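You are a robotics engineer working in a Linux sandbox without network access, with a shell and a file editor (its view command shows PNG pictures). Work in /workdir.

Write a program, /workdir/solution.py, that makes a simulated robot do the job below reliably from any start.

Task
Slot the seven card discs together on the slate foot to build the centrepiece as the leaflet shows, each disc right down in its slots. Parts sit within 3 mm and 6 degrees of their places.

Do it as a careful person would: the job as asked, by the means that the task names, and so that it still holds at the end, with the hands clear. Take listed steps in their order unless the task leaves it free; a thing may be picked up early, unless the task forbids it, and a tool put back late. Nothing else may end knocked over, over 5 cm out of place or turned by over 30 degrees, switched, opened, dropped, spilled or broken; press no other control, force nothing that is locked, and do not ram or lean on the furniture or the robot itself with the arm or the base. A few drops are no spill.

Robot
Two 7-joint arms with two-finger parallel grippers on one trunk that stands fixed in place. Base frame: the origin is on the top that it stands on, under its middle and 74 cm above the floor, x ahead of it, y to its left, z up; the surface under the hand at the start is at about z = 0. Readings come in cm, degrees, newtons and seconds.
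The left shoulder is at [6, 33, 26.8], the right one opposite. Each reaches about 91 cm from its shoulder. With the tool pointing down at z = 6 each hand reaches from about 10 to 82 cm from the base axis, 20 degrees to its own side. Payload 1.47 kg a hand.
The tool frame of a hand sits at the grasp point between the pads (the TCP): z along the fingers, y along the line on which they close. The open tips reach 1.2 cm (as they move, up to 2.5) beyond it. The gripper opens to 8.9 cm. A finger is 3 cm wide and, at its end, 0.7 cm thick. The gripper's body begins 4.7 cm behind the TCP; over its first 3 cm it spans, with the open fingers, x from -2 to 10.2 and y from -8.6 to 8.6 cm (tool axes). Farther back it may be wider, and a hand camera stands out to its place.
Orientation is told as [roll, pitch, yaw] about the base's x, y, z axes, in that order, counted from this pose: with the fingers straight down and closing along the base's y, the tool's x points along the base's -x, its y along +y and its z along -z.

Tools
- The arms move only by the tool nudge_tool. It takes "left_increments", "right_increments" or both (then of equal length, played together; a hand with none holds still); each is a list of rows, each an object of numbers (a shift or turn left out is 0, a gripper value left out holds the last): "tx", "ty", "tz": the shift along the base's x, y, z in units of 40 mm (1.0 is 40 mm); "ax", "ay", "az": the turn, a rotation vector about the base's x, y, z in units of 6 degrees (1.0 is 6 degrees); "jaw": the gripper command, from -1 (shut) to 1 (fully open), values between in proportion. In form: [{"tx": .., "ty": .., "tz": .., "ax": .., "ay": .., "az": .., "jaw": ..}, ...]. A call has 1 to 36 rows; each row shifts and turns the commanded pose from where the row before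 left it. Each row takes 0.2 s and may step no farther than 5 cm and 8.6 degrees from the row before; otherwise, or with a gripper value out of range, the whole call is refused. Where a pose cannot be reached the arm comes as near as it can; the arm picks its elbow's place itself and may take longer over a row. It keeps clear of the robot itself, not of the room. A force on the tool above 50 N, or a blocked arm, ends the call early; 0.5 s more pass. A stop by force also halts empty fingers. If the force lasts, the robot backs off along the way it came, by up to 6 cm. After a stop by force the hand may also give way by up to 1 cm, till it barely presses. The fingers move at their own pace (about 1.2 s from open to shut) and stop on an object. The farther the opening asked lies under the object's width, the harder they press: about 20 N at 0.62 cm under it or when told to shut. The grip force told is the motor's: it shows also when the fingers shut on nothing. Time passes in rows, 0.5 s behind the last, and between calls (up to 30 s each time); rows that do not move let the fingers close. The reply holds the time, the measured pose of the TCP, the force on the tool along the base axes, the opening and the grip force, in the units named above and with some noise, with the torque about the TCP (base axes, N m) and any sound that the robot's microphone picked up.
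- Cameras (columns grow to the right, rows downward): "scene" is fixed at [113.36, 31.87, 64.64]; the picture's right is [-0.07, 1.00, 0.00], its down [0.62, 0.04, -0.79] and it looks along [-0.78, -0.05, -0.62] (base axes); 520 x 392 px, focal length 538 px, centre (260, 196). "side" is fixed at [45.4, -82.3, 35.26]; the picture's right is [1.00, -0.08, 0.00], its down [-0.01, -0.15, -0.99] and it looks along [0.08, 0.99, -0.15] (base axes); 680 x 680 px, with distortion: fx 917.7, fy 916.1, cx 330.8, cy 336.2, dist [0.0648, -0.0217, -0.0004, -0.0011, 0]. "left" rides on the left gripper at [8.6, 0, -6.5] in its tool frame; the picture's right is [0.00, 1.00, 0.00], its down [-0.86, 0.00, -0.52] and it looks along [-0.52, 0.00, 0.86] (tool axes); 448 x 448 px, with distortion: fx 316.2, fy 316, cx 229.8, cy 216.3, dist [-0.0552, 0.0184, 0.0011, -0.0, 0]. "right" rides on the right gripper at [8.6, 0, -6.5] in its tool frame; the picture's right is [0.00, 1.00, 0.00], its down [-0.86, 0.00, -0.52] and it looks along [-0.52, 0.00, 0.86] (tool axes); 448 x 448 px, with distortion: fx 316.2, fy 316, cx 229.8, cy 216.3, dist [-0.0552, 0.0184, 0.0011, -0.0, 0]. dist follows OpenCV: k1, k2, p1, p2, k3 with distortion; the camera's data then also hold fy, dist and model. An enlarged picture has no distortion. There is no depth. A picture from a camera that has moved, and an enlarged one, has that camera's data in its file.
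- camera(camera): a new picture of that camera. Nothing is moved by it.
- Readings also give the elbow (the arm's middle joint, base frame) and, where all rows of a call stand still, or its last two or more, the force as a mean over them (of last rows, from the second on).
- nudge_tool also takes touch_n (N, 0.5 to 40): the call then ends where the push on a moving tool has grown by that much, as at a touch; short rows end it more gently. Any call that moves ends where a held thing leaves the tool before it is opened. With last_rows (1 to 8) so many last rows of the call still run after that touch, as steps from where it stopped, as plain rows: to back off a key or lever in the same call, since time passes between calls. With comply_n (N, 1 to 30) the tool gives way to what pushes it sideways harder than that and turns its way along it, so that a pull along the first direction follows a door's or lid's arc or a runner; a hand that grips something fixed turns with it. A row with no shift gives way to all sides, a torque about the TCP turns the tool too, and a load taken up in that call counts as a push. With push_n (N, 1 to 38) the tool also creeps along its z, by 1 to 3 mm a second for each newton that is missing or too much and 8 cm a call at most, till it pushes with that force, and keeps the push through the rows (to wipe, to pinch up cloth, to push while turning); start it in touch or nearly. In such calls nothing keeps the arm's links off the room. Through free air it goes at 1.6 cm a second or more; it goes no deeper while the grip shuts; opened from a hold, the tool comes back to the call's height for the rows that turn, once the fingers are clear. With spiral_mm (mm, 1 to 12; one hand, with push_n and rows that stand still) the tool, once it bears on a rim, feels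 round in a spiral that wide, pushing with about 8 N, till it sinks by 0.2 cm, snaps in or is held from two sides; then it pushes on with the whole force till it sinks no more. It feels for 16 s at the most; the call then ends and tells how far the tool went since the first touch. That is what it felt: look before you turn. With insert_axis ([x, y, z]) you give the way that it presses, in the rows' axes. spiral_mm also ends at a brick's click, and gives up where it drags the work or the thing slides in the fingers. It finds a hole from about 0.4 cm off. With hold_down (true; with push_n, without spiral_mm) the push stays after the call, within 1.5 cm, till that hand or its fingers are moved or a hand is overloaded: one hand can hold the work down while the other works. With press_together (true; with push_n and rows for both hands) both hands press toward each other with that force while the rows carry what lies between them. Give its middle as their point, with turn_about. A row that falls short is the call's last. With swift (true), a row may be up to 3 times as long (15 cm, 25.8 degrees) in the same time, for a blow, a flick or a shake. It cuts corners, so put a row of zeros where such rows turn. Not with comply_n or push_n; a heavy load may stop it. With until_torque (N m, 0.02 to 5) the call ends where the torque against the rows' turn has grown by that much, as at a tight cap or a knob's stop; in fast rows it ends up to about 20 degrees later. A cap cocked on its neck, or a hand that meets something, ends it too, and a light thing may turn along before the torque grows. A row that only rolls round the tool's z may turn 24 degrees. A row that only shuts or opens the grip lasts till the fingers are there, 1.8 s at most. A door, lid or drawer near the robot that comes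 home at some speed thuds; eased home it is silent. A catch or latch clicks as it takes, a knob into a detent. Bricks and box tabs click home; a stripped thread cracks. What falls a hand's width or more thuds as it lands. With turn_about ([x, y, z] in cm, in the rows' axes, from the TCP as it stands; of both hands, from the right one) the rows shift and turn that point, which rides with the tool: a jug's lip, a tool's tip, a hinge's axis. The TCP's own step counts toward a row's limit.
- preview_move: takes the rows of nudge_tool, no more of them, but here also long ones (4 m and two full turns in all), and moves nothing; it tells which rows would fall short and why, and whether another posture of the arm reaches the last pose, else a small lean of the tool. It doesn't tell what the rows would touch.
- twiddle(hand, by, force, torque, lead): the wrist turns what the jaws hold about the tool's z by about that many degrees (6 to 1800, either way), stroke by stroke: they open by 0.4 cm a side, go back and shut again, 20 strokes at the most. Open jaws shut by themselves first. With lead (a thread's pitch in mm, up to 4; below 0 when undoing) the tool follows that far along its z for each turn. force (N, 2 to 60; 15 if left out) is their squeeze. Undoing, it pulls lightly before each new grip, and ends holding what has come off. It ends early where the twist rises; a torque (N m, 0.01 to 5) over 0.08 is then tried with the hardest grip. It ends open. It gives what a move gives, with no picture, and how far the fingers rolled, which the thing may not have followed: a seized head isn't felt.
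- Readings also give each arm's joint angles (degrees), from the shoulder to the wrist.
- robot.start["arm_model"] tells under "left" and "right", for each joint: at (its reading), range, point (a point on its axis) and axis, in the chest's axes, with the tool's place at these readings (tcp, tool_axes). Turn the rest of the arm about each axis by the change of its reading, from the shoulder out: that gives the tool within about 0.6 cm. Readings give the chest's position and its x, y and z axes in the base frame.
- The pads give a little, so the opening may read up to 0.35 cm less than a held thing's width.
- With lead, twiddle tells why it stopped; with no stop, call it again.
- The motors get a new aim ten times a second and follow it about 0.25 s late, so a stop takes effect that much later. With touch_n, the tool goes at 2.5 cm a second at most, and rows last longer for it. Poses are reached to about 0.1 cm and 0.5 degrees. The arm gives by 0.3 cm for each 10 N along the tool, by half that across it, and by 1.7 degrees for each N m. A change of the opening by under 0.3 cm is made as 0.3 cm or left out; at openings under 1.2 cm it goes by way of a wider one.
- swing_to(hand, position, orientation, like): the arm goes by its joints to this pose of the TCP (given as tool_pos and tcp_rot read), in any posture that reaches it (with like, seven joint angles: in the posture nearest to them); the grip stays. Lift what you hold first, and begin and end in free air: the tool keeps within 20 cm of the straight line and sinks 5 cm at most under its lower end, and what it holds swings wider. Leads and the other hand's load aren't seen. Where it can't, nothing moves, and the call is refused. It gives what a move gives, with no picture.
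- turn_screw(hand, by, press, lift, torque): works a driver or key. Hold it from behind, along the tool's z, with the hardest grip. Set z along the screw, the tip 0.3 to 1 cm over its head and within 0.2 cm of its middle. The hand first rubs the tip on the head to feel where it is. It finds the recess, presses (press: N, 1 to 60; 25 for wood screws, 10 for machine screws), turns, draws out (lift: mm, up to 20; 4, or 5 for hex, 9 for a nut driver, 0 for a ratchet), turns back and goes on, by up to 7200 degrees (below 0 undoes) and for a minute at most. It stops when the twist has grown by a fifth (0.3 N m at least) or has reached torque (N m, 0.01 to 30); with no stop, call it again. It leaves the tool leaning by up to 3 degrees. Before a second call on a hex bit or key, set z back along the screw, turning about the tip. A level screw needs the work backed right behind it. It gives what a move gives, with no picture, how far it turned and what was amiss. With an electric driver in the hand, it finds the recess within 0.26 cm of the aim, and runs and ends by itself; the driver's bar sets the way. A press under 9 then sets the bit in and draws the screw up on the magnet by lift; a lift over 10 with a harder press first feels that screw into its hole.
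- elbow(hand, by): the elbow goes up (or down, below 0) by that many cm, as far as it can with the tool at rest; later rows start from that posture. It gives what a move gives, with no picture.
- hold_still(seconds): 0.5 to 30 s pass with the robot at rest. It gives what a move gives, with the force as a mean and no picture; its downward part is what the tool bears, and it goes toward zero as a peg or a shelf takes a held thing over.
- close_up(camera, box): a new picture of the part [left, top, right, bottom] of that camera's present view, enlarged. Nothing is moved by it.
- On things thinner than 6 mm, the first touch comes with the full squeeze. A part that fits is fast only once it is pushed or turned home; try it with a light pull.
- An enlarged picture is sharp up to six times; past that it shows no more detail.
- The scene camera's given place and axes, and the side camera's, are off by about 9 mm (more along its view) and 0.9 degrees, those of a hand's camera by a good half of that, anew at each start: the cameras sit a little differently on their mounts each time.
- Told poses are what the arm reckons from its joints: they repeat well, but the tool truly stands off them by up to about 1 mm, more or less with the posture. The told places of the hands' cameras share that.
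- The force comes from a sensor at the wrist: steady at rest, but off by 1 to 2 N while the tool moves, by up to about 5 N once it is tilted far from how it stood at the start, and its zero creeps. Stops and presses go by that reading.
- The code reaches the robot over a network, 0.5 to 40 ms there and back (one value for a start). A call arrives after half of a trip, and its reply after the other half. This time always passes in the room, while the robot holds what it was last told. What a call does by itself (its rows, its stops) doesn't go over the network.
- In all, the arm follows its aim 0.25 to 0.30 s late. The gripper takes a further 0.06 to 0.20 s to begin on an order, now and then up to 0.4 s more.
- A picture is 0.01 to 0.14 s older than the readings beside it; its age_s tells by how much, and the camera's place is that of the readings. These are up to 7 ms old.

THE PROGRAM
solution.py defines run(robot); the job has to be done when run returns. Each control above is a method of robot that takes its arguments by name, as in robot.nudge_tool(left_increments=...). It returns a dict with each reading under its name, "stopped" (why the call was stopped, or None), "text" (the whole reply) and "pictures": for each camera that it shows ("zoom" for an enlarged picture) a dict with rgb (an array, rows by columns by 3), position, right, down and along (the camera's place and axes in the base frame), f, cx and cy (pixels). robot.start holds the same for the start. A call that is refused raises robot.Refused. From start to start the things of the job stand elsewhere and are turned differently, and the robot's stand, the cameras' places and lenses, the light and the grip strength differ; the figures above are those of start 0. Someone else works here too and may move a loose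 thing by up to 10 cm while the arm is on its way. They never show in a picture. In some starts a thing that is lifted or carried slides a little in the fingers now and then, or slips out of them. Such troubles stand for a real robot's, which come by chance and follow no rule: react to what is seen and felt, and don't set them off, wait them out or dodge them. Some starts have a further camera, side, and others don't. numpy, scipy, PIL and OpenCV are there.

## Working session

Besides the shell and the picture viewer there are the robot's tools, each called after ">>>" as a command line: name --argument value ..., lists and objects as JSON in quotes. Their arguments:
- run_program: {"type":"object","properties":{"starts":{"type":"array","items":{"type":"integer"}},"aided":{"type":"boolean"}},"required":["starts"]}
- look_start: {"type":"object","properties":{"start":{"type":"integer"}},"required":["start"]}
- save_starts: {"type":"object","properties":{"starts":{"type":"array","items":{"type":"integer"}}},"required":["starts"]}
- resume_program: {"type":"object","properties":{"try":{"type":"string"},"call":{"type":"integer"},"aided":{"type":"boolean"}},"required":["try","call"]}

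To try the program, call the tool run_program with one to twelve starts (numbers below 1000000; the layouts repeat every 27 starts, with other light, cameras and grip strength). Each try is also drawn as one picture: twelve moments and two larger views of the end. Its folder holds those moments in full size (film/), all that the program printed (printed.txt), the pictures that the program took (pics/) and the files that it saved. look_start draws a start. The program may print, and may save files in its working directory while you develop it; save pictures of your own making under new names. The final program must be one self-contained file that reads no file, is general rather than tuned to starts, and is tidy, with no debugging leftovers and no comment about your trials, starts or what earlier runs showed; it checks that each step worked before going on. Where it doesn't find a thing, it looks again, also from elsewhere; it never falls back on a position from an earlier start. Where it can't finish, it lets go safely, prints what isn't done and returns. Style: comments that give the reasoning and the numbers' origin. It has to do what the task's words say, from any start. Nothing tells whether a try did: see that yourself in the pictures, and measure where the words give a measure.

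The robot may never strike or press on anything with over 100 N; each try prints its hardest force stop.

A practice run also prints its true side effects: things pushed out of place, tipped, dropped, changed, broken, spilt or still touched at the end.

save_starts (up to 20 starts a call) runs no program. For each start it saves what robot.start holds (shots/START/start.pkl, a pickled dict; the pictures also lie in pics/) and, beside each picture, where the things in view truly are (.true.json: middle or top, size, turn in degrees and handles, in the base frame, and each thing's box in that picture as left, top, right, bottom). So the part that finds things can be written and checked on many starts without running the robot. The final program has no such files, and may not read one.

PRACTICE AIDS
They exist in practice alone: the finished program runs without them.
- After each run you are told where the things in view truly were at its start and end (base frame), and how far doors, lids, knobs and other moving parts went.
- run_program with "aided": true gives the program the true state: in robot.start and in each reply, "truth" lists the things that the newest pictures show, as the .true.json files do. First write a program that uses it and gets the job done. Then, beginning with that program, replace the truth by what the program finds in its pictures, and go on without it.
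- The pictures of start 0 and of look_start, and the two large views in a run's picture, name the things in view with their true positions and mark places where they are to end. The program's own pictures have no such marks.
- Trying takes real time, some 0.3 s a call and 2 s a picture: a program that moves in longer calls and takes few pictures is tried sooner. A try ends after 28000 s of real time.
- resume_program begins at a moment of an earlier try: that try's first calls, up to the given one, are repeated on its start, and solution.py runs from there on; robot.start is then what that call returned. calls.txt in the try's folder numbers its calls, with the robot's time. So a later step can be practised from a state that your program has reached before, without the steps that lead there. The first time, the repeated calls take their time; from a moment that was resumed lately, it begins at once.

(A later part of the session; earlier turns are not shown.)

>>> run_program --starts '[162,163,164,165,166,167,168]'

```text
start 162: the program ran to its end; ended at 474 s after 337 calls; force stops 0; side effects: none; picture: runs/069_start162/film.png
truly, at the start (base frame, cm): slate foot middle [49.6, 31.6, 2.8], turned 47.0 degrees; slotted disc middle [42.3, 20.3, 4.2], turned 53.0 degrees; slotted disc middle [54.9, 43.0, 4.2], turned 79.0 degrees; slotted disc middle [37.9, 23.6, 4.2], turned 53.0 degrees; slotted disc middle [65.7, 41.0, 4.2], turned 79.0 degrees; slotted disc middle [46.7, 17.0, 4.2], turned 53.0 degrees; slotted disc middle [60.3, 42.0, 4.2], turned 79.0 degrees; slotted disc middle [33.5, 26.9, 4.2], turned 53.0 degrees; leaflet middle [29.9, 52.1, 13.3], turned 41.0 degrees; disc rack middle [40.1, 22.0, 0.8], turned 53.0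 degrees; disc rack middle [60.3, 42.1, 0.8], turned 79.0 degrees
truly, at the end (base frame, cm): slate foot middle [49.6, 31.6, 2.8], turned 47.0 degrees; slotted disc middle [51.0, 33.1, 5.6], turned -43.0 degrees; slotted disc middle [48.3, 30.2, 5.6], turned -43.0 degrees; slotted disc middle [48.2, 33.0, 9.2], turned 47.0 degrees; slotted disc middle [51.1, 30.3, 9.2], turned 47.0 degrees; slotted disc middle [51.0, 33.1, 12.8], turned -43.0 degrees; slotted disc middle [48.3, 30.1, 12.8], turned -43.0 degrees; slotted disc middle [49.6, 31.6, 16.8], turned 47.0 degrees; leaflet middle [29.9, 52.1, 13.3], turned 41.0 degrees; disc rack middle [40.2, 22.0, 0.8], turned 53.0 degrees; disc rack middle [60.3, 42.1, 0.8], turned 79.0 degrees
Setback: the left hand cannot take the gold disc as planned
All seven discs are down in their slots.

start 163: the program ran to its end; ended at 602 s after 422 calls; force stops 0; side effects: none; picture: runs/069_start163/film.png
truly, at the start (base frame, cm): slate foot middle [20.8, -27.2, 2.8], turned -69.0 degrees; slotted disc middle [1.1, -18.0, 4.2], turned -50.0 degrees; slotted disc middle [35.8, -31.1, 4.2], turned -26.0 degrees; slotted disc middle [5.3, -14.5, 4.2], turned -50.0 degrees; slotted disc middle [31.0, -41.0, 4.2], turned -26.0 degrees; slotted disc middle [-3.1, -21.6, 4.2], turned -50.0 degrees; slotted disc middle [33.4, -36.1, 4.2], turned -26.0 degrees; slotted disc middle [9.5, -10.9, 4.2], turned -50.0 degrees; leaflet middle [43.9, -9.0, 13.3], turned -34.0 degrees; disc rack middle [33.5, -36.1, 0.8], turned -26.0 degrees; window handle middle [34.3, -90.0, 28.7], turned to 0.0 degrees (shut 0.0, open 90.0)
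truly, at the end (base frame, cm): slate foot middle [20.8, -27.2, 2.8], turned -69.0 degrees; slotted disc middle [21.5, -29.1, 5.6], turned -159.0 degrees; slotted disc middle [20.1, -25.4, 5.6], turned -159.0 degrees; slotted disc middle [22.7, -26.5, 9.2], turned -69.0 degrees; slotted disc middle [18.9, -27.9, 9.2], turned 111.0 degrees; slotted disc middle [21.5, -29.1, 12.8], turned -159.0 degrees; slotted disc middle [20.1, -25.4, 12.8], turned 21.0 degrees; slotted disc middle [20.8, -27.2, 16.8], turned -69.0 degrees; disc rack middle [33.5, -36.1, 0.8], turned -26.0 degrees; leaflet middle [43.9, -9.0, 13.3], turned -34.0 degrees; window handle middle [34.3, -90.0, 28.7], turned to 0.0 degrees (shut 0.0, open 90.0); disc rack middle [3.3, -16.3, 0.8], turned -50.0 degrees
truly, parts that move: window handle turns from 0 (shut) to 90 (open) degrees: 0 at the start, 0 to 0 on the way, 0 at the end
Setback: the left arm falls short
All seven discs are down in their slots.

start 164: the program ran to its end; ended at 452 s after 314 calls; force stops 0; side effects: none; picture: runs/069_start164/film.png
truly, at the start (base frame, cm): slate foot middle [42.2, 27.1, 2.8], turned 25.0 degrees; slotted disc middle [34.0, 1.3, 4.2], turned 17.0 degrees; slotted disc middle [56.5, 36.3, 4.2], turned 47.0 degrees; slotted disc middle [32.4, 6.6, 4.2], turned 17.0 degrees; slotted disc middle [64.5, 28.8, 4.2], turned 47.0 degrees; slotted disc middle [35.6, -3.9, 4.2], turned 17.0 degrees; slotted disc middle [60.5, 32.5, 4.2], turned 47.0 degrees; slotted disc middle [30.7, 11.8, 4.2], turned 17.0 degrees; leaflet middle [35.7, 49.7, 13.3], turned 48.0 degrees; disc rack middle [33.3, 4.0, 0.8], turned 17.0 degrees; disc rack middle [60.6, 32.6, 0.8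], turned 47.0 degrees
truly, at the end (base frame, cm): slate foot middle [42.2, 27.1, 2.8], turned 25.0 degrees; slotted disc middle [40.4, 26.3, 5.6], turned 115.0 degrees; slotted disc middle [44.0, 28.0, 5.6], turned -65.0 degrees; slotted disc middle [41.3, 28.9, 9.2], turned 25.0 degrees; slotted disc middle [43.0, 25.3, 9.2], turned 25.0 degrees; slotted disc middle [40.4, 26.3, 12.8], turned -65.0 degrees; slotted disc middle [44.0, 28.0, 12.8], turned -65.0 degrees; slotted disc middle [42.2, 27.2, 16.8], turned 25.0 degrees; disc rack middle [60.6, 32.6, 0.8], turned 47.0 degrees; leaflet middle [35.7, 49.7, 13.3], turned 48.0 degrees; disc rack middle [33.3, 4.1, 0.8], turned 17.0 degrees
All seven discs are down in their slots.

start 165: the program ran to its end; ended at 468 s after 318 calls; force stops 0; side effects: none; picture: runs/069_start165/film.png
truly, at the start (base frame, cm): slate foot middle [45.7, 20.3, 2.8], turned 30.0 degrees; slotted disc middle [29.8, 9.4, 4.2], turned 65.0 degrees; slotted disc middle [61.6, 34.2, 4.2], turned 27.0 degrees; slotted disc middle [24.8, 11.7, 4.2], turned 65.0 degrees; slotted disc middle [66.5, 24.4, 4.2], turned 27.0 degrees; slotted disc middle [34.8, 7.0, 4.2], turned 65.0 degrees; slotted disc middle [64.0, 29.3, 4.2], turned 27.0 degrees; slotted disc middle [19.9, 14.0, 4.2], turned 65.0 degrees; leaflet middle [34.6, 47.2, 13.3], turned 46.0 degrees; disc rack middle [27.4, 10.6, 0.8], turned 65.0 degrees; disc rack middle [64.1, 29.4, 0.8], turned 27.0 degrees
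truly, at the end (base frame, cm): slate foot middle [45.7, 20.3, 2.8], turned 30.0 degrees; slotted disc middle [44.0, 19.2, 5.6], turned 120.0 degrees; slotted disc middle [47.4, 21.3, 5.6], turned -60.0 degrees; slotted disc middle [46.7, 18.5, 9.2], turned 30.0 degrees; slotted disc middle [44.7, 22.0, 9.2], turned 31.0 degrees; slotted disc middle [44.0, 19.3, 12.8], turned 120.0 degrees; slotted disc middle [47.5, 21.3, 12.8], turned -60.0 degrees; slotted disc middle [45.7, 20.3, 16.8], turned 30.0 degrees; leaflet middle [34.6, 47.2, 13.3], turned 46.0 degrees; disc rack middle [64.1, 29.4, 0.8], turned 27.0 degrees; disc rack middle [27.5, 10.6, 0.8], turned 65.0 degrees
truly, parts that move: window handle turns from 0 (shut) to 90 (open) degrees: 0 at the start, 0 to 0 on the way, 0 at the end
All seven discs are down in their slots.

start 166: the program ran to its end; ended at 463 s after 325 calls; force stops 0; side effects: none; picture: runs/069_start166/film.png
truly, at the start (base frame, cm): slate foot middle [47.9, 22.4, 2.8], turned 16.0 degrees; slotted disc middle [37.3, 10.7, 4.2], turned 54.0 degrees; slotted disc middle [51.5, 41.9, 4.2], turned 33.0 degrees; slotted disc middle [32.9, 13.9, 4.2], turned 54.0 degrees; slotted disc middle [57.5, 32.7, 4.2], turned 33.0 degrees; slotted disc middle [41.8, 7.4, 4.2], turned 54.0 degrees; slotted disc middle [54.5, 37.3, 4.2], turned 33.0 degrees; slotted disc middle [28.5, 17.2, 4.2], turned 54.0 degrees; leaflet middle [33.2, 47.5, 13.3], turned 37.0 degrees; disc rack middle [35.2, 12.4, 0.8], turned 54.0 degrees; disc rack middle [54.6, 37.3, 0.8], turned 33.0 degrees
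truly, at the end (base frame, cm): slate foot middle [47.9, 22.4, 2.8], turned 16.0 degrees; slotted disc middle [46.0, 21.8, 5.6], turned 106.0 degrees; slotted disc middle [49.9, 22.9, 5.6], turned -74.0 degrees; slotted disc middle [48.5, 20.5, 9.2], turned 16.0 degrees; slotted disc middle [47.4, 24.3, 9.2], turned 16.0 degrees; slotted disc middle [46.0, 21.8, 12.8], turned 106.0 degrees; slotted disc middle [49.9, 22.9, 12.8], turned -74.0 degrees; slotted disc middle [47.9, 22.4, 16.8], turned 16.0 degrees; leaflet middle [33.2, 47.5, 13.3], turned 37.0 degrees; disc rack middle [54.6, 37.3, 0.8], turned 33.0 degrees; disc rack middle [35.3, 12.3, 0.8], turned 54.0 degrees
All seven discs are down in their slots.

start 167: the program ran to its end; ended at 463 s after 320 calls; force stops 0; side effects: none; picture: runs/069_start167/film.png
truly, at the start (base frame, cm): slate foot middle [45.8, 28.0, 2.8], turned 71.0 degrees; slotted disc middle [37.0, 11.9, 4.2], turned 42.0 degrees; slotted disc middle [62.4, 41.7, 4.2], turned 75.0 degrees; slotted disc middle [33.3, 16.0, 4.2], turned 42.0 degrees; slotted disc middle [73.0, 38.8, 4.2], turned 75.0 degrees; slotted disc middle [40.6, 7.8, 4.2], turned 42.0 degrees; slotted disc middle [67.7, 40.2, 4.2], turned 75.0 degrees; slotted disc middle [29.7, 20.1, 4.2], turned 42.0 degrees; leaflet middle [32.7, 48.9, 13.3], turned 45.0 degrees; disc rack middle [35.3, 14.0, 0.8], turned 42.0 degrees; disc rack middle [67.7, 40.3, 0.8], turned 75.0 degrees
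truly, at the end (base frame, cm): slate foot middle [45.8, 28.0, 2.8], turned 71.0 degrees; slotted disc middle [45.2, 26.1, 5.6], turned -19.0 degrees; slotted disc middle [46.5, 29.9, 5.6], turned -19.0 degrees; slotted disc middle [47.7, 27.3, 9.2], turned 71.0 degrees; slotted disc middle [44.0, 28.6, 9.2], turned 71.0 degrees; slotted disc middle [46.5, 29.9, 12.8], turned -20.0 degrees; slotted disc middle [45.2, 26.1, 12.8], turned -19.0 degrees; slotted disc middle [45.9, 28.0, 16.8], turned 71.0 degrees; leaflet middle [32.7, 48.9, 13.3], turned 45.0 degrees; disc rack middle [35.1, 14.2, 0.8], turned 41.0 degrees
truly, parts that move: window handle turns from 0 (shut) to 90 (open) degrees: 0 at the start, 0 to 0 on the way, 0 at the end
All seven discs are down in their slots.

start 168: the program ran to its end; ended at 477 s after 325 calls; force stops 0; side effects: none; picture: runs/069_start168/film.png
truly, at the start (base frame, cm): slate foot middle [48.0, 34.8, 2.8], turned 21.0 degrees; slotted disc middle [41.7, 16.3, 4.2], turned 58.0 degrees; slotted disc middle [55.6, 47.6, 4.2], turned 41.0 degrees; slotted disc middle [37.0, 19.2, 4.2], turned 58.0 degrees; slotted disc middle [62.8, 39.3, 4.2], turned 41.0 degrees; slotted disc middle [46.4, 13.4, 4.2], turned 58.0 degrees; slotted disc middle [59.2, 43.4, 4.2], turned 41.0 degrees; slotted disc middle [32.4, 22.1, 4.2], turned 58.0 degrees; leaflet middle [37.0, 61.4, 13.3], turned 41.0 degrees; disc rack middle [59.3, 43.5, 0.8], turned 41.0 degrees; disc rack middle [39.4, 17.9, 0.8], turned 58.0 degrees
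truly, at the end (base frame, cm): slate foot middle [48.1, 34.8, 2.8], turned 20.0 degrees; slotted disc middle [49.9, 35.5, 5.6], turned -70.0 degrees; slotted disc middle [46.2, 34.1, 5.6], turned -70.0 degrees; slotted disc middle [47.3, 36.7, 9.2], turned 21.0 degrees; slotted disc middle [48.7, 32.9, 9.2], turned 20.0 degrees; slotted disc middle [46.2, 34.1, 12.8], turned -70.0 degrees; slotted disc middle [49.9, 35.5, 12.8], turned -70.0 degrees; slotted disc middle [48.1, 34.8, 16.8], turned 20.0 degrees; disc rack middle [39.4, 17.9, 0.8], turned 58.0 degrees; disc rack middle [59.3, 43.5, 0.8], turned 41.0 degrees; leaflet middle [37.0, 61.4, 13.3], turned 41.0 degrees
All seven discs are down in their slots.
```

View /workdir/runs/068_start160/film.png

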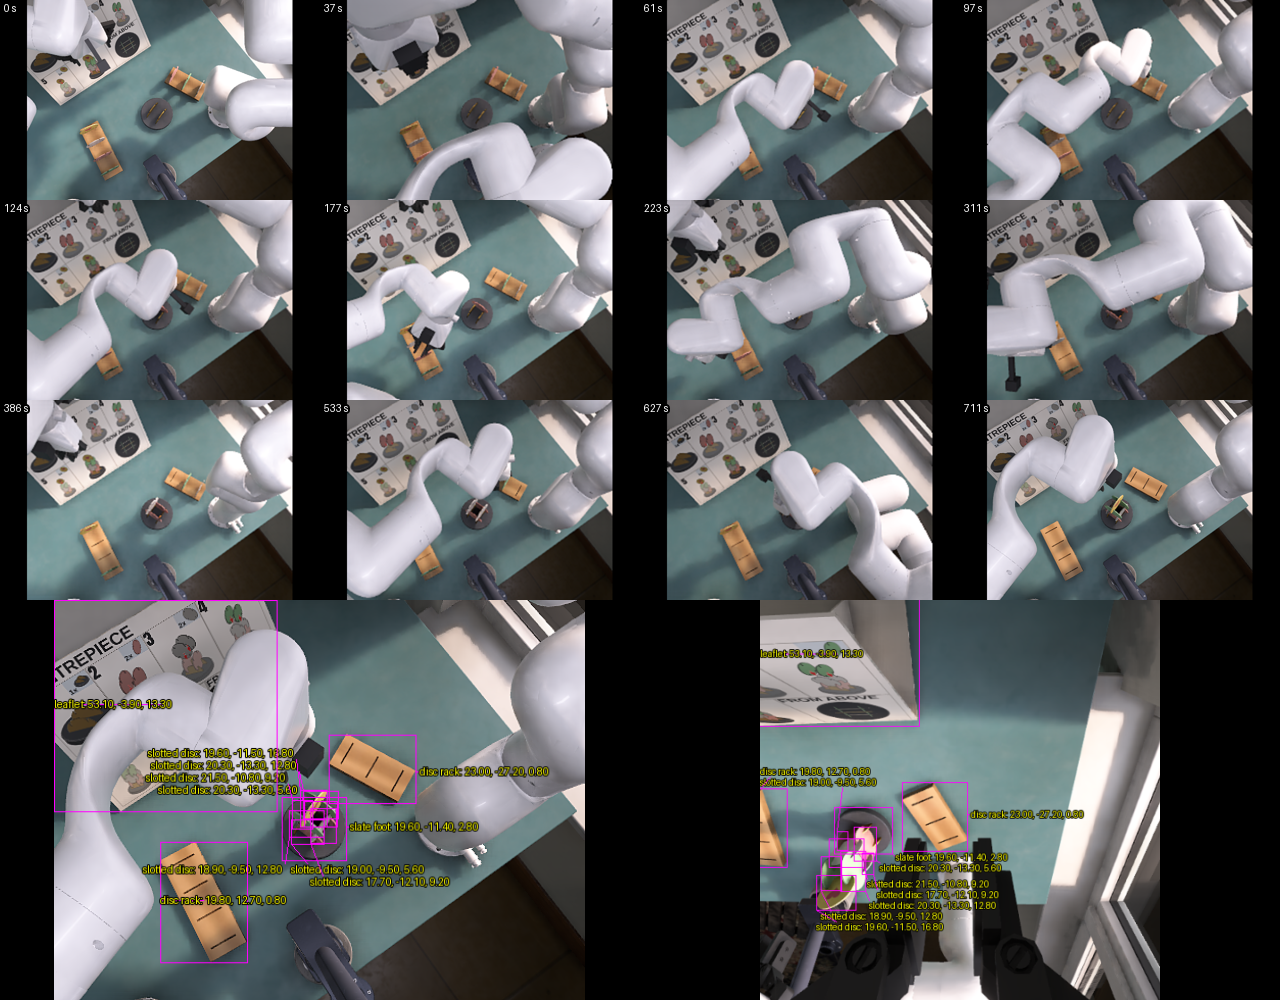

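```bash
cd /workdir; cmp solution.py runs/069_start168/solution.py && echo same_as_run; python3 - <<'E'
import cv2,numpy as np,glob
ims=[]
for d in sorted(glob.glob('runs/06[89]_start*')):
    im=cv2.imread(d+'/film.png')[400:600,960:1280]
    im=cv2.resize(im,None,fx=1.6,fy=1.6,interpolation=cv2.INTER_CUBIC); cv2.putText(im,d[-3:],(5,60),0,0.7,(0,255,255),2); ims.append(im)
while len(ims)%4: ims.append(ims[0]*0)
cv2.imwrite('view/ends.jpg',np.vstack([np.hstack(ims[k:k+4]) for k in range(0,len(ims),4)]))
E
```

```text
same_as_run
```

View /workdir/view/ends.jpg

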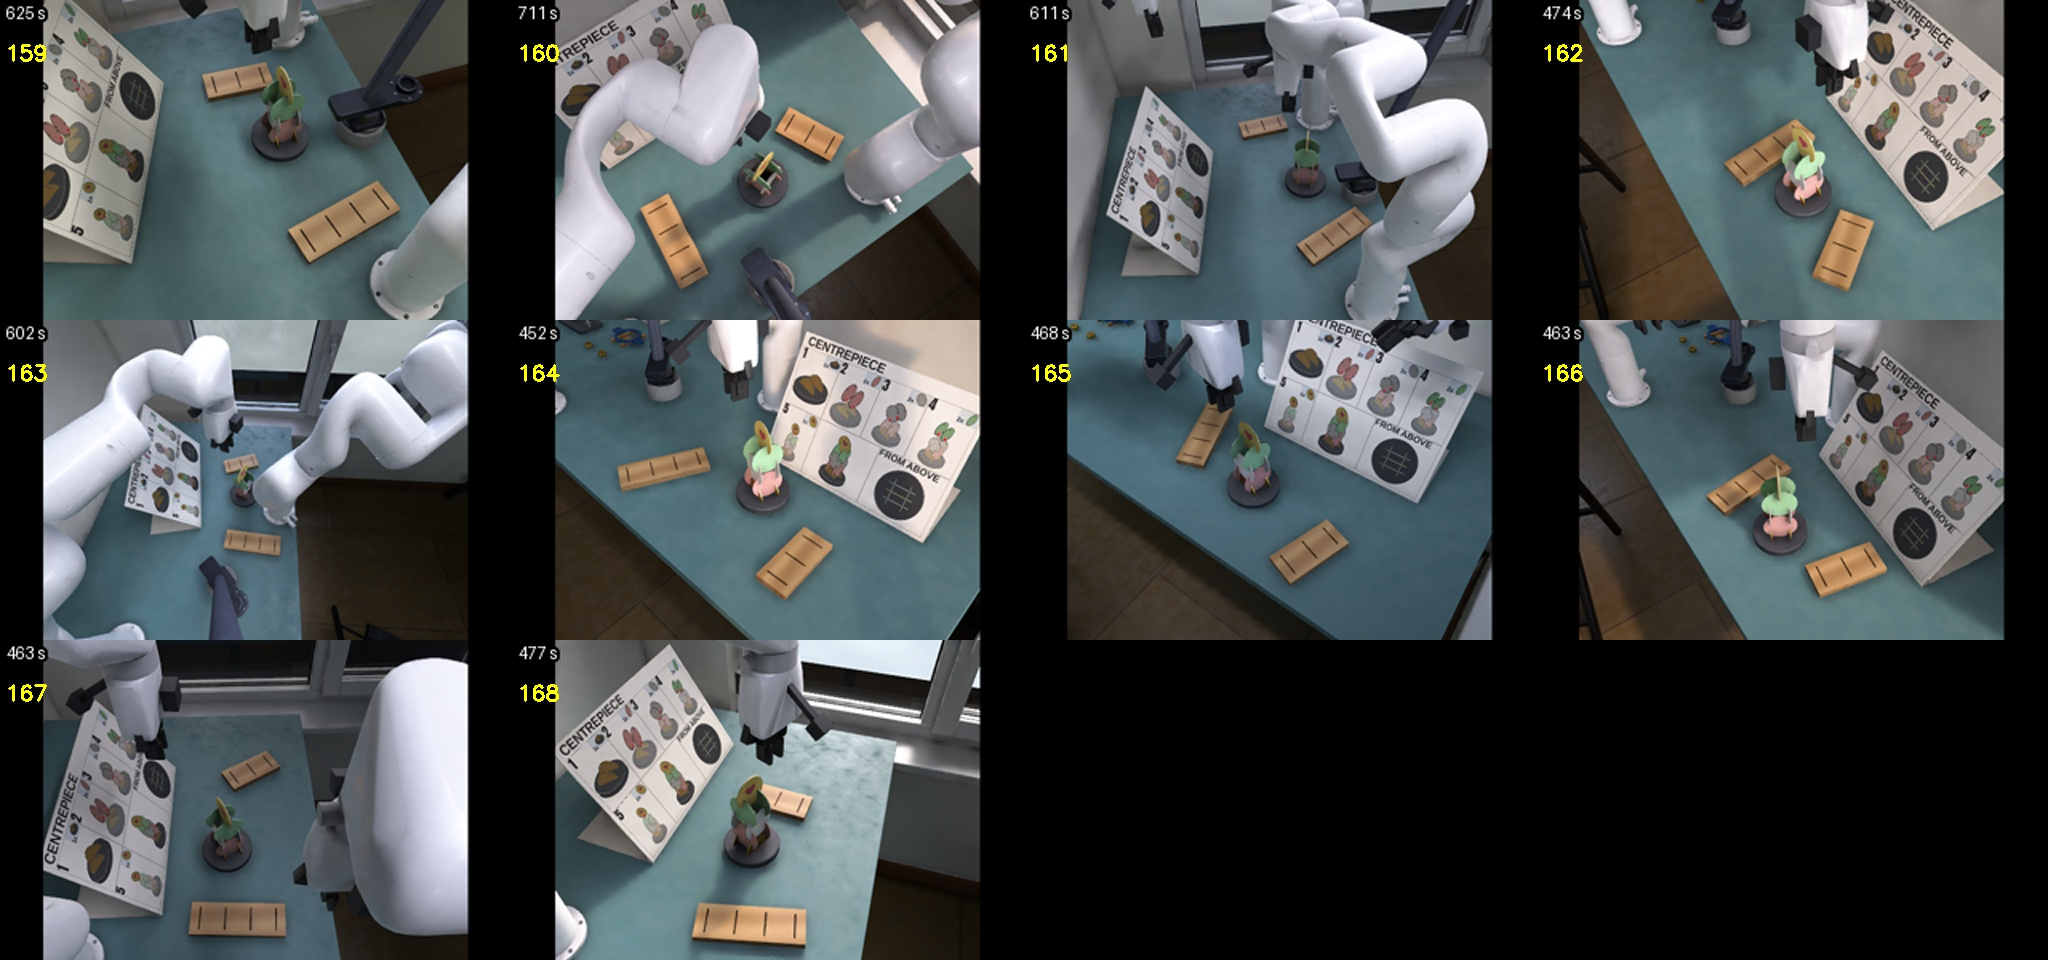

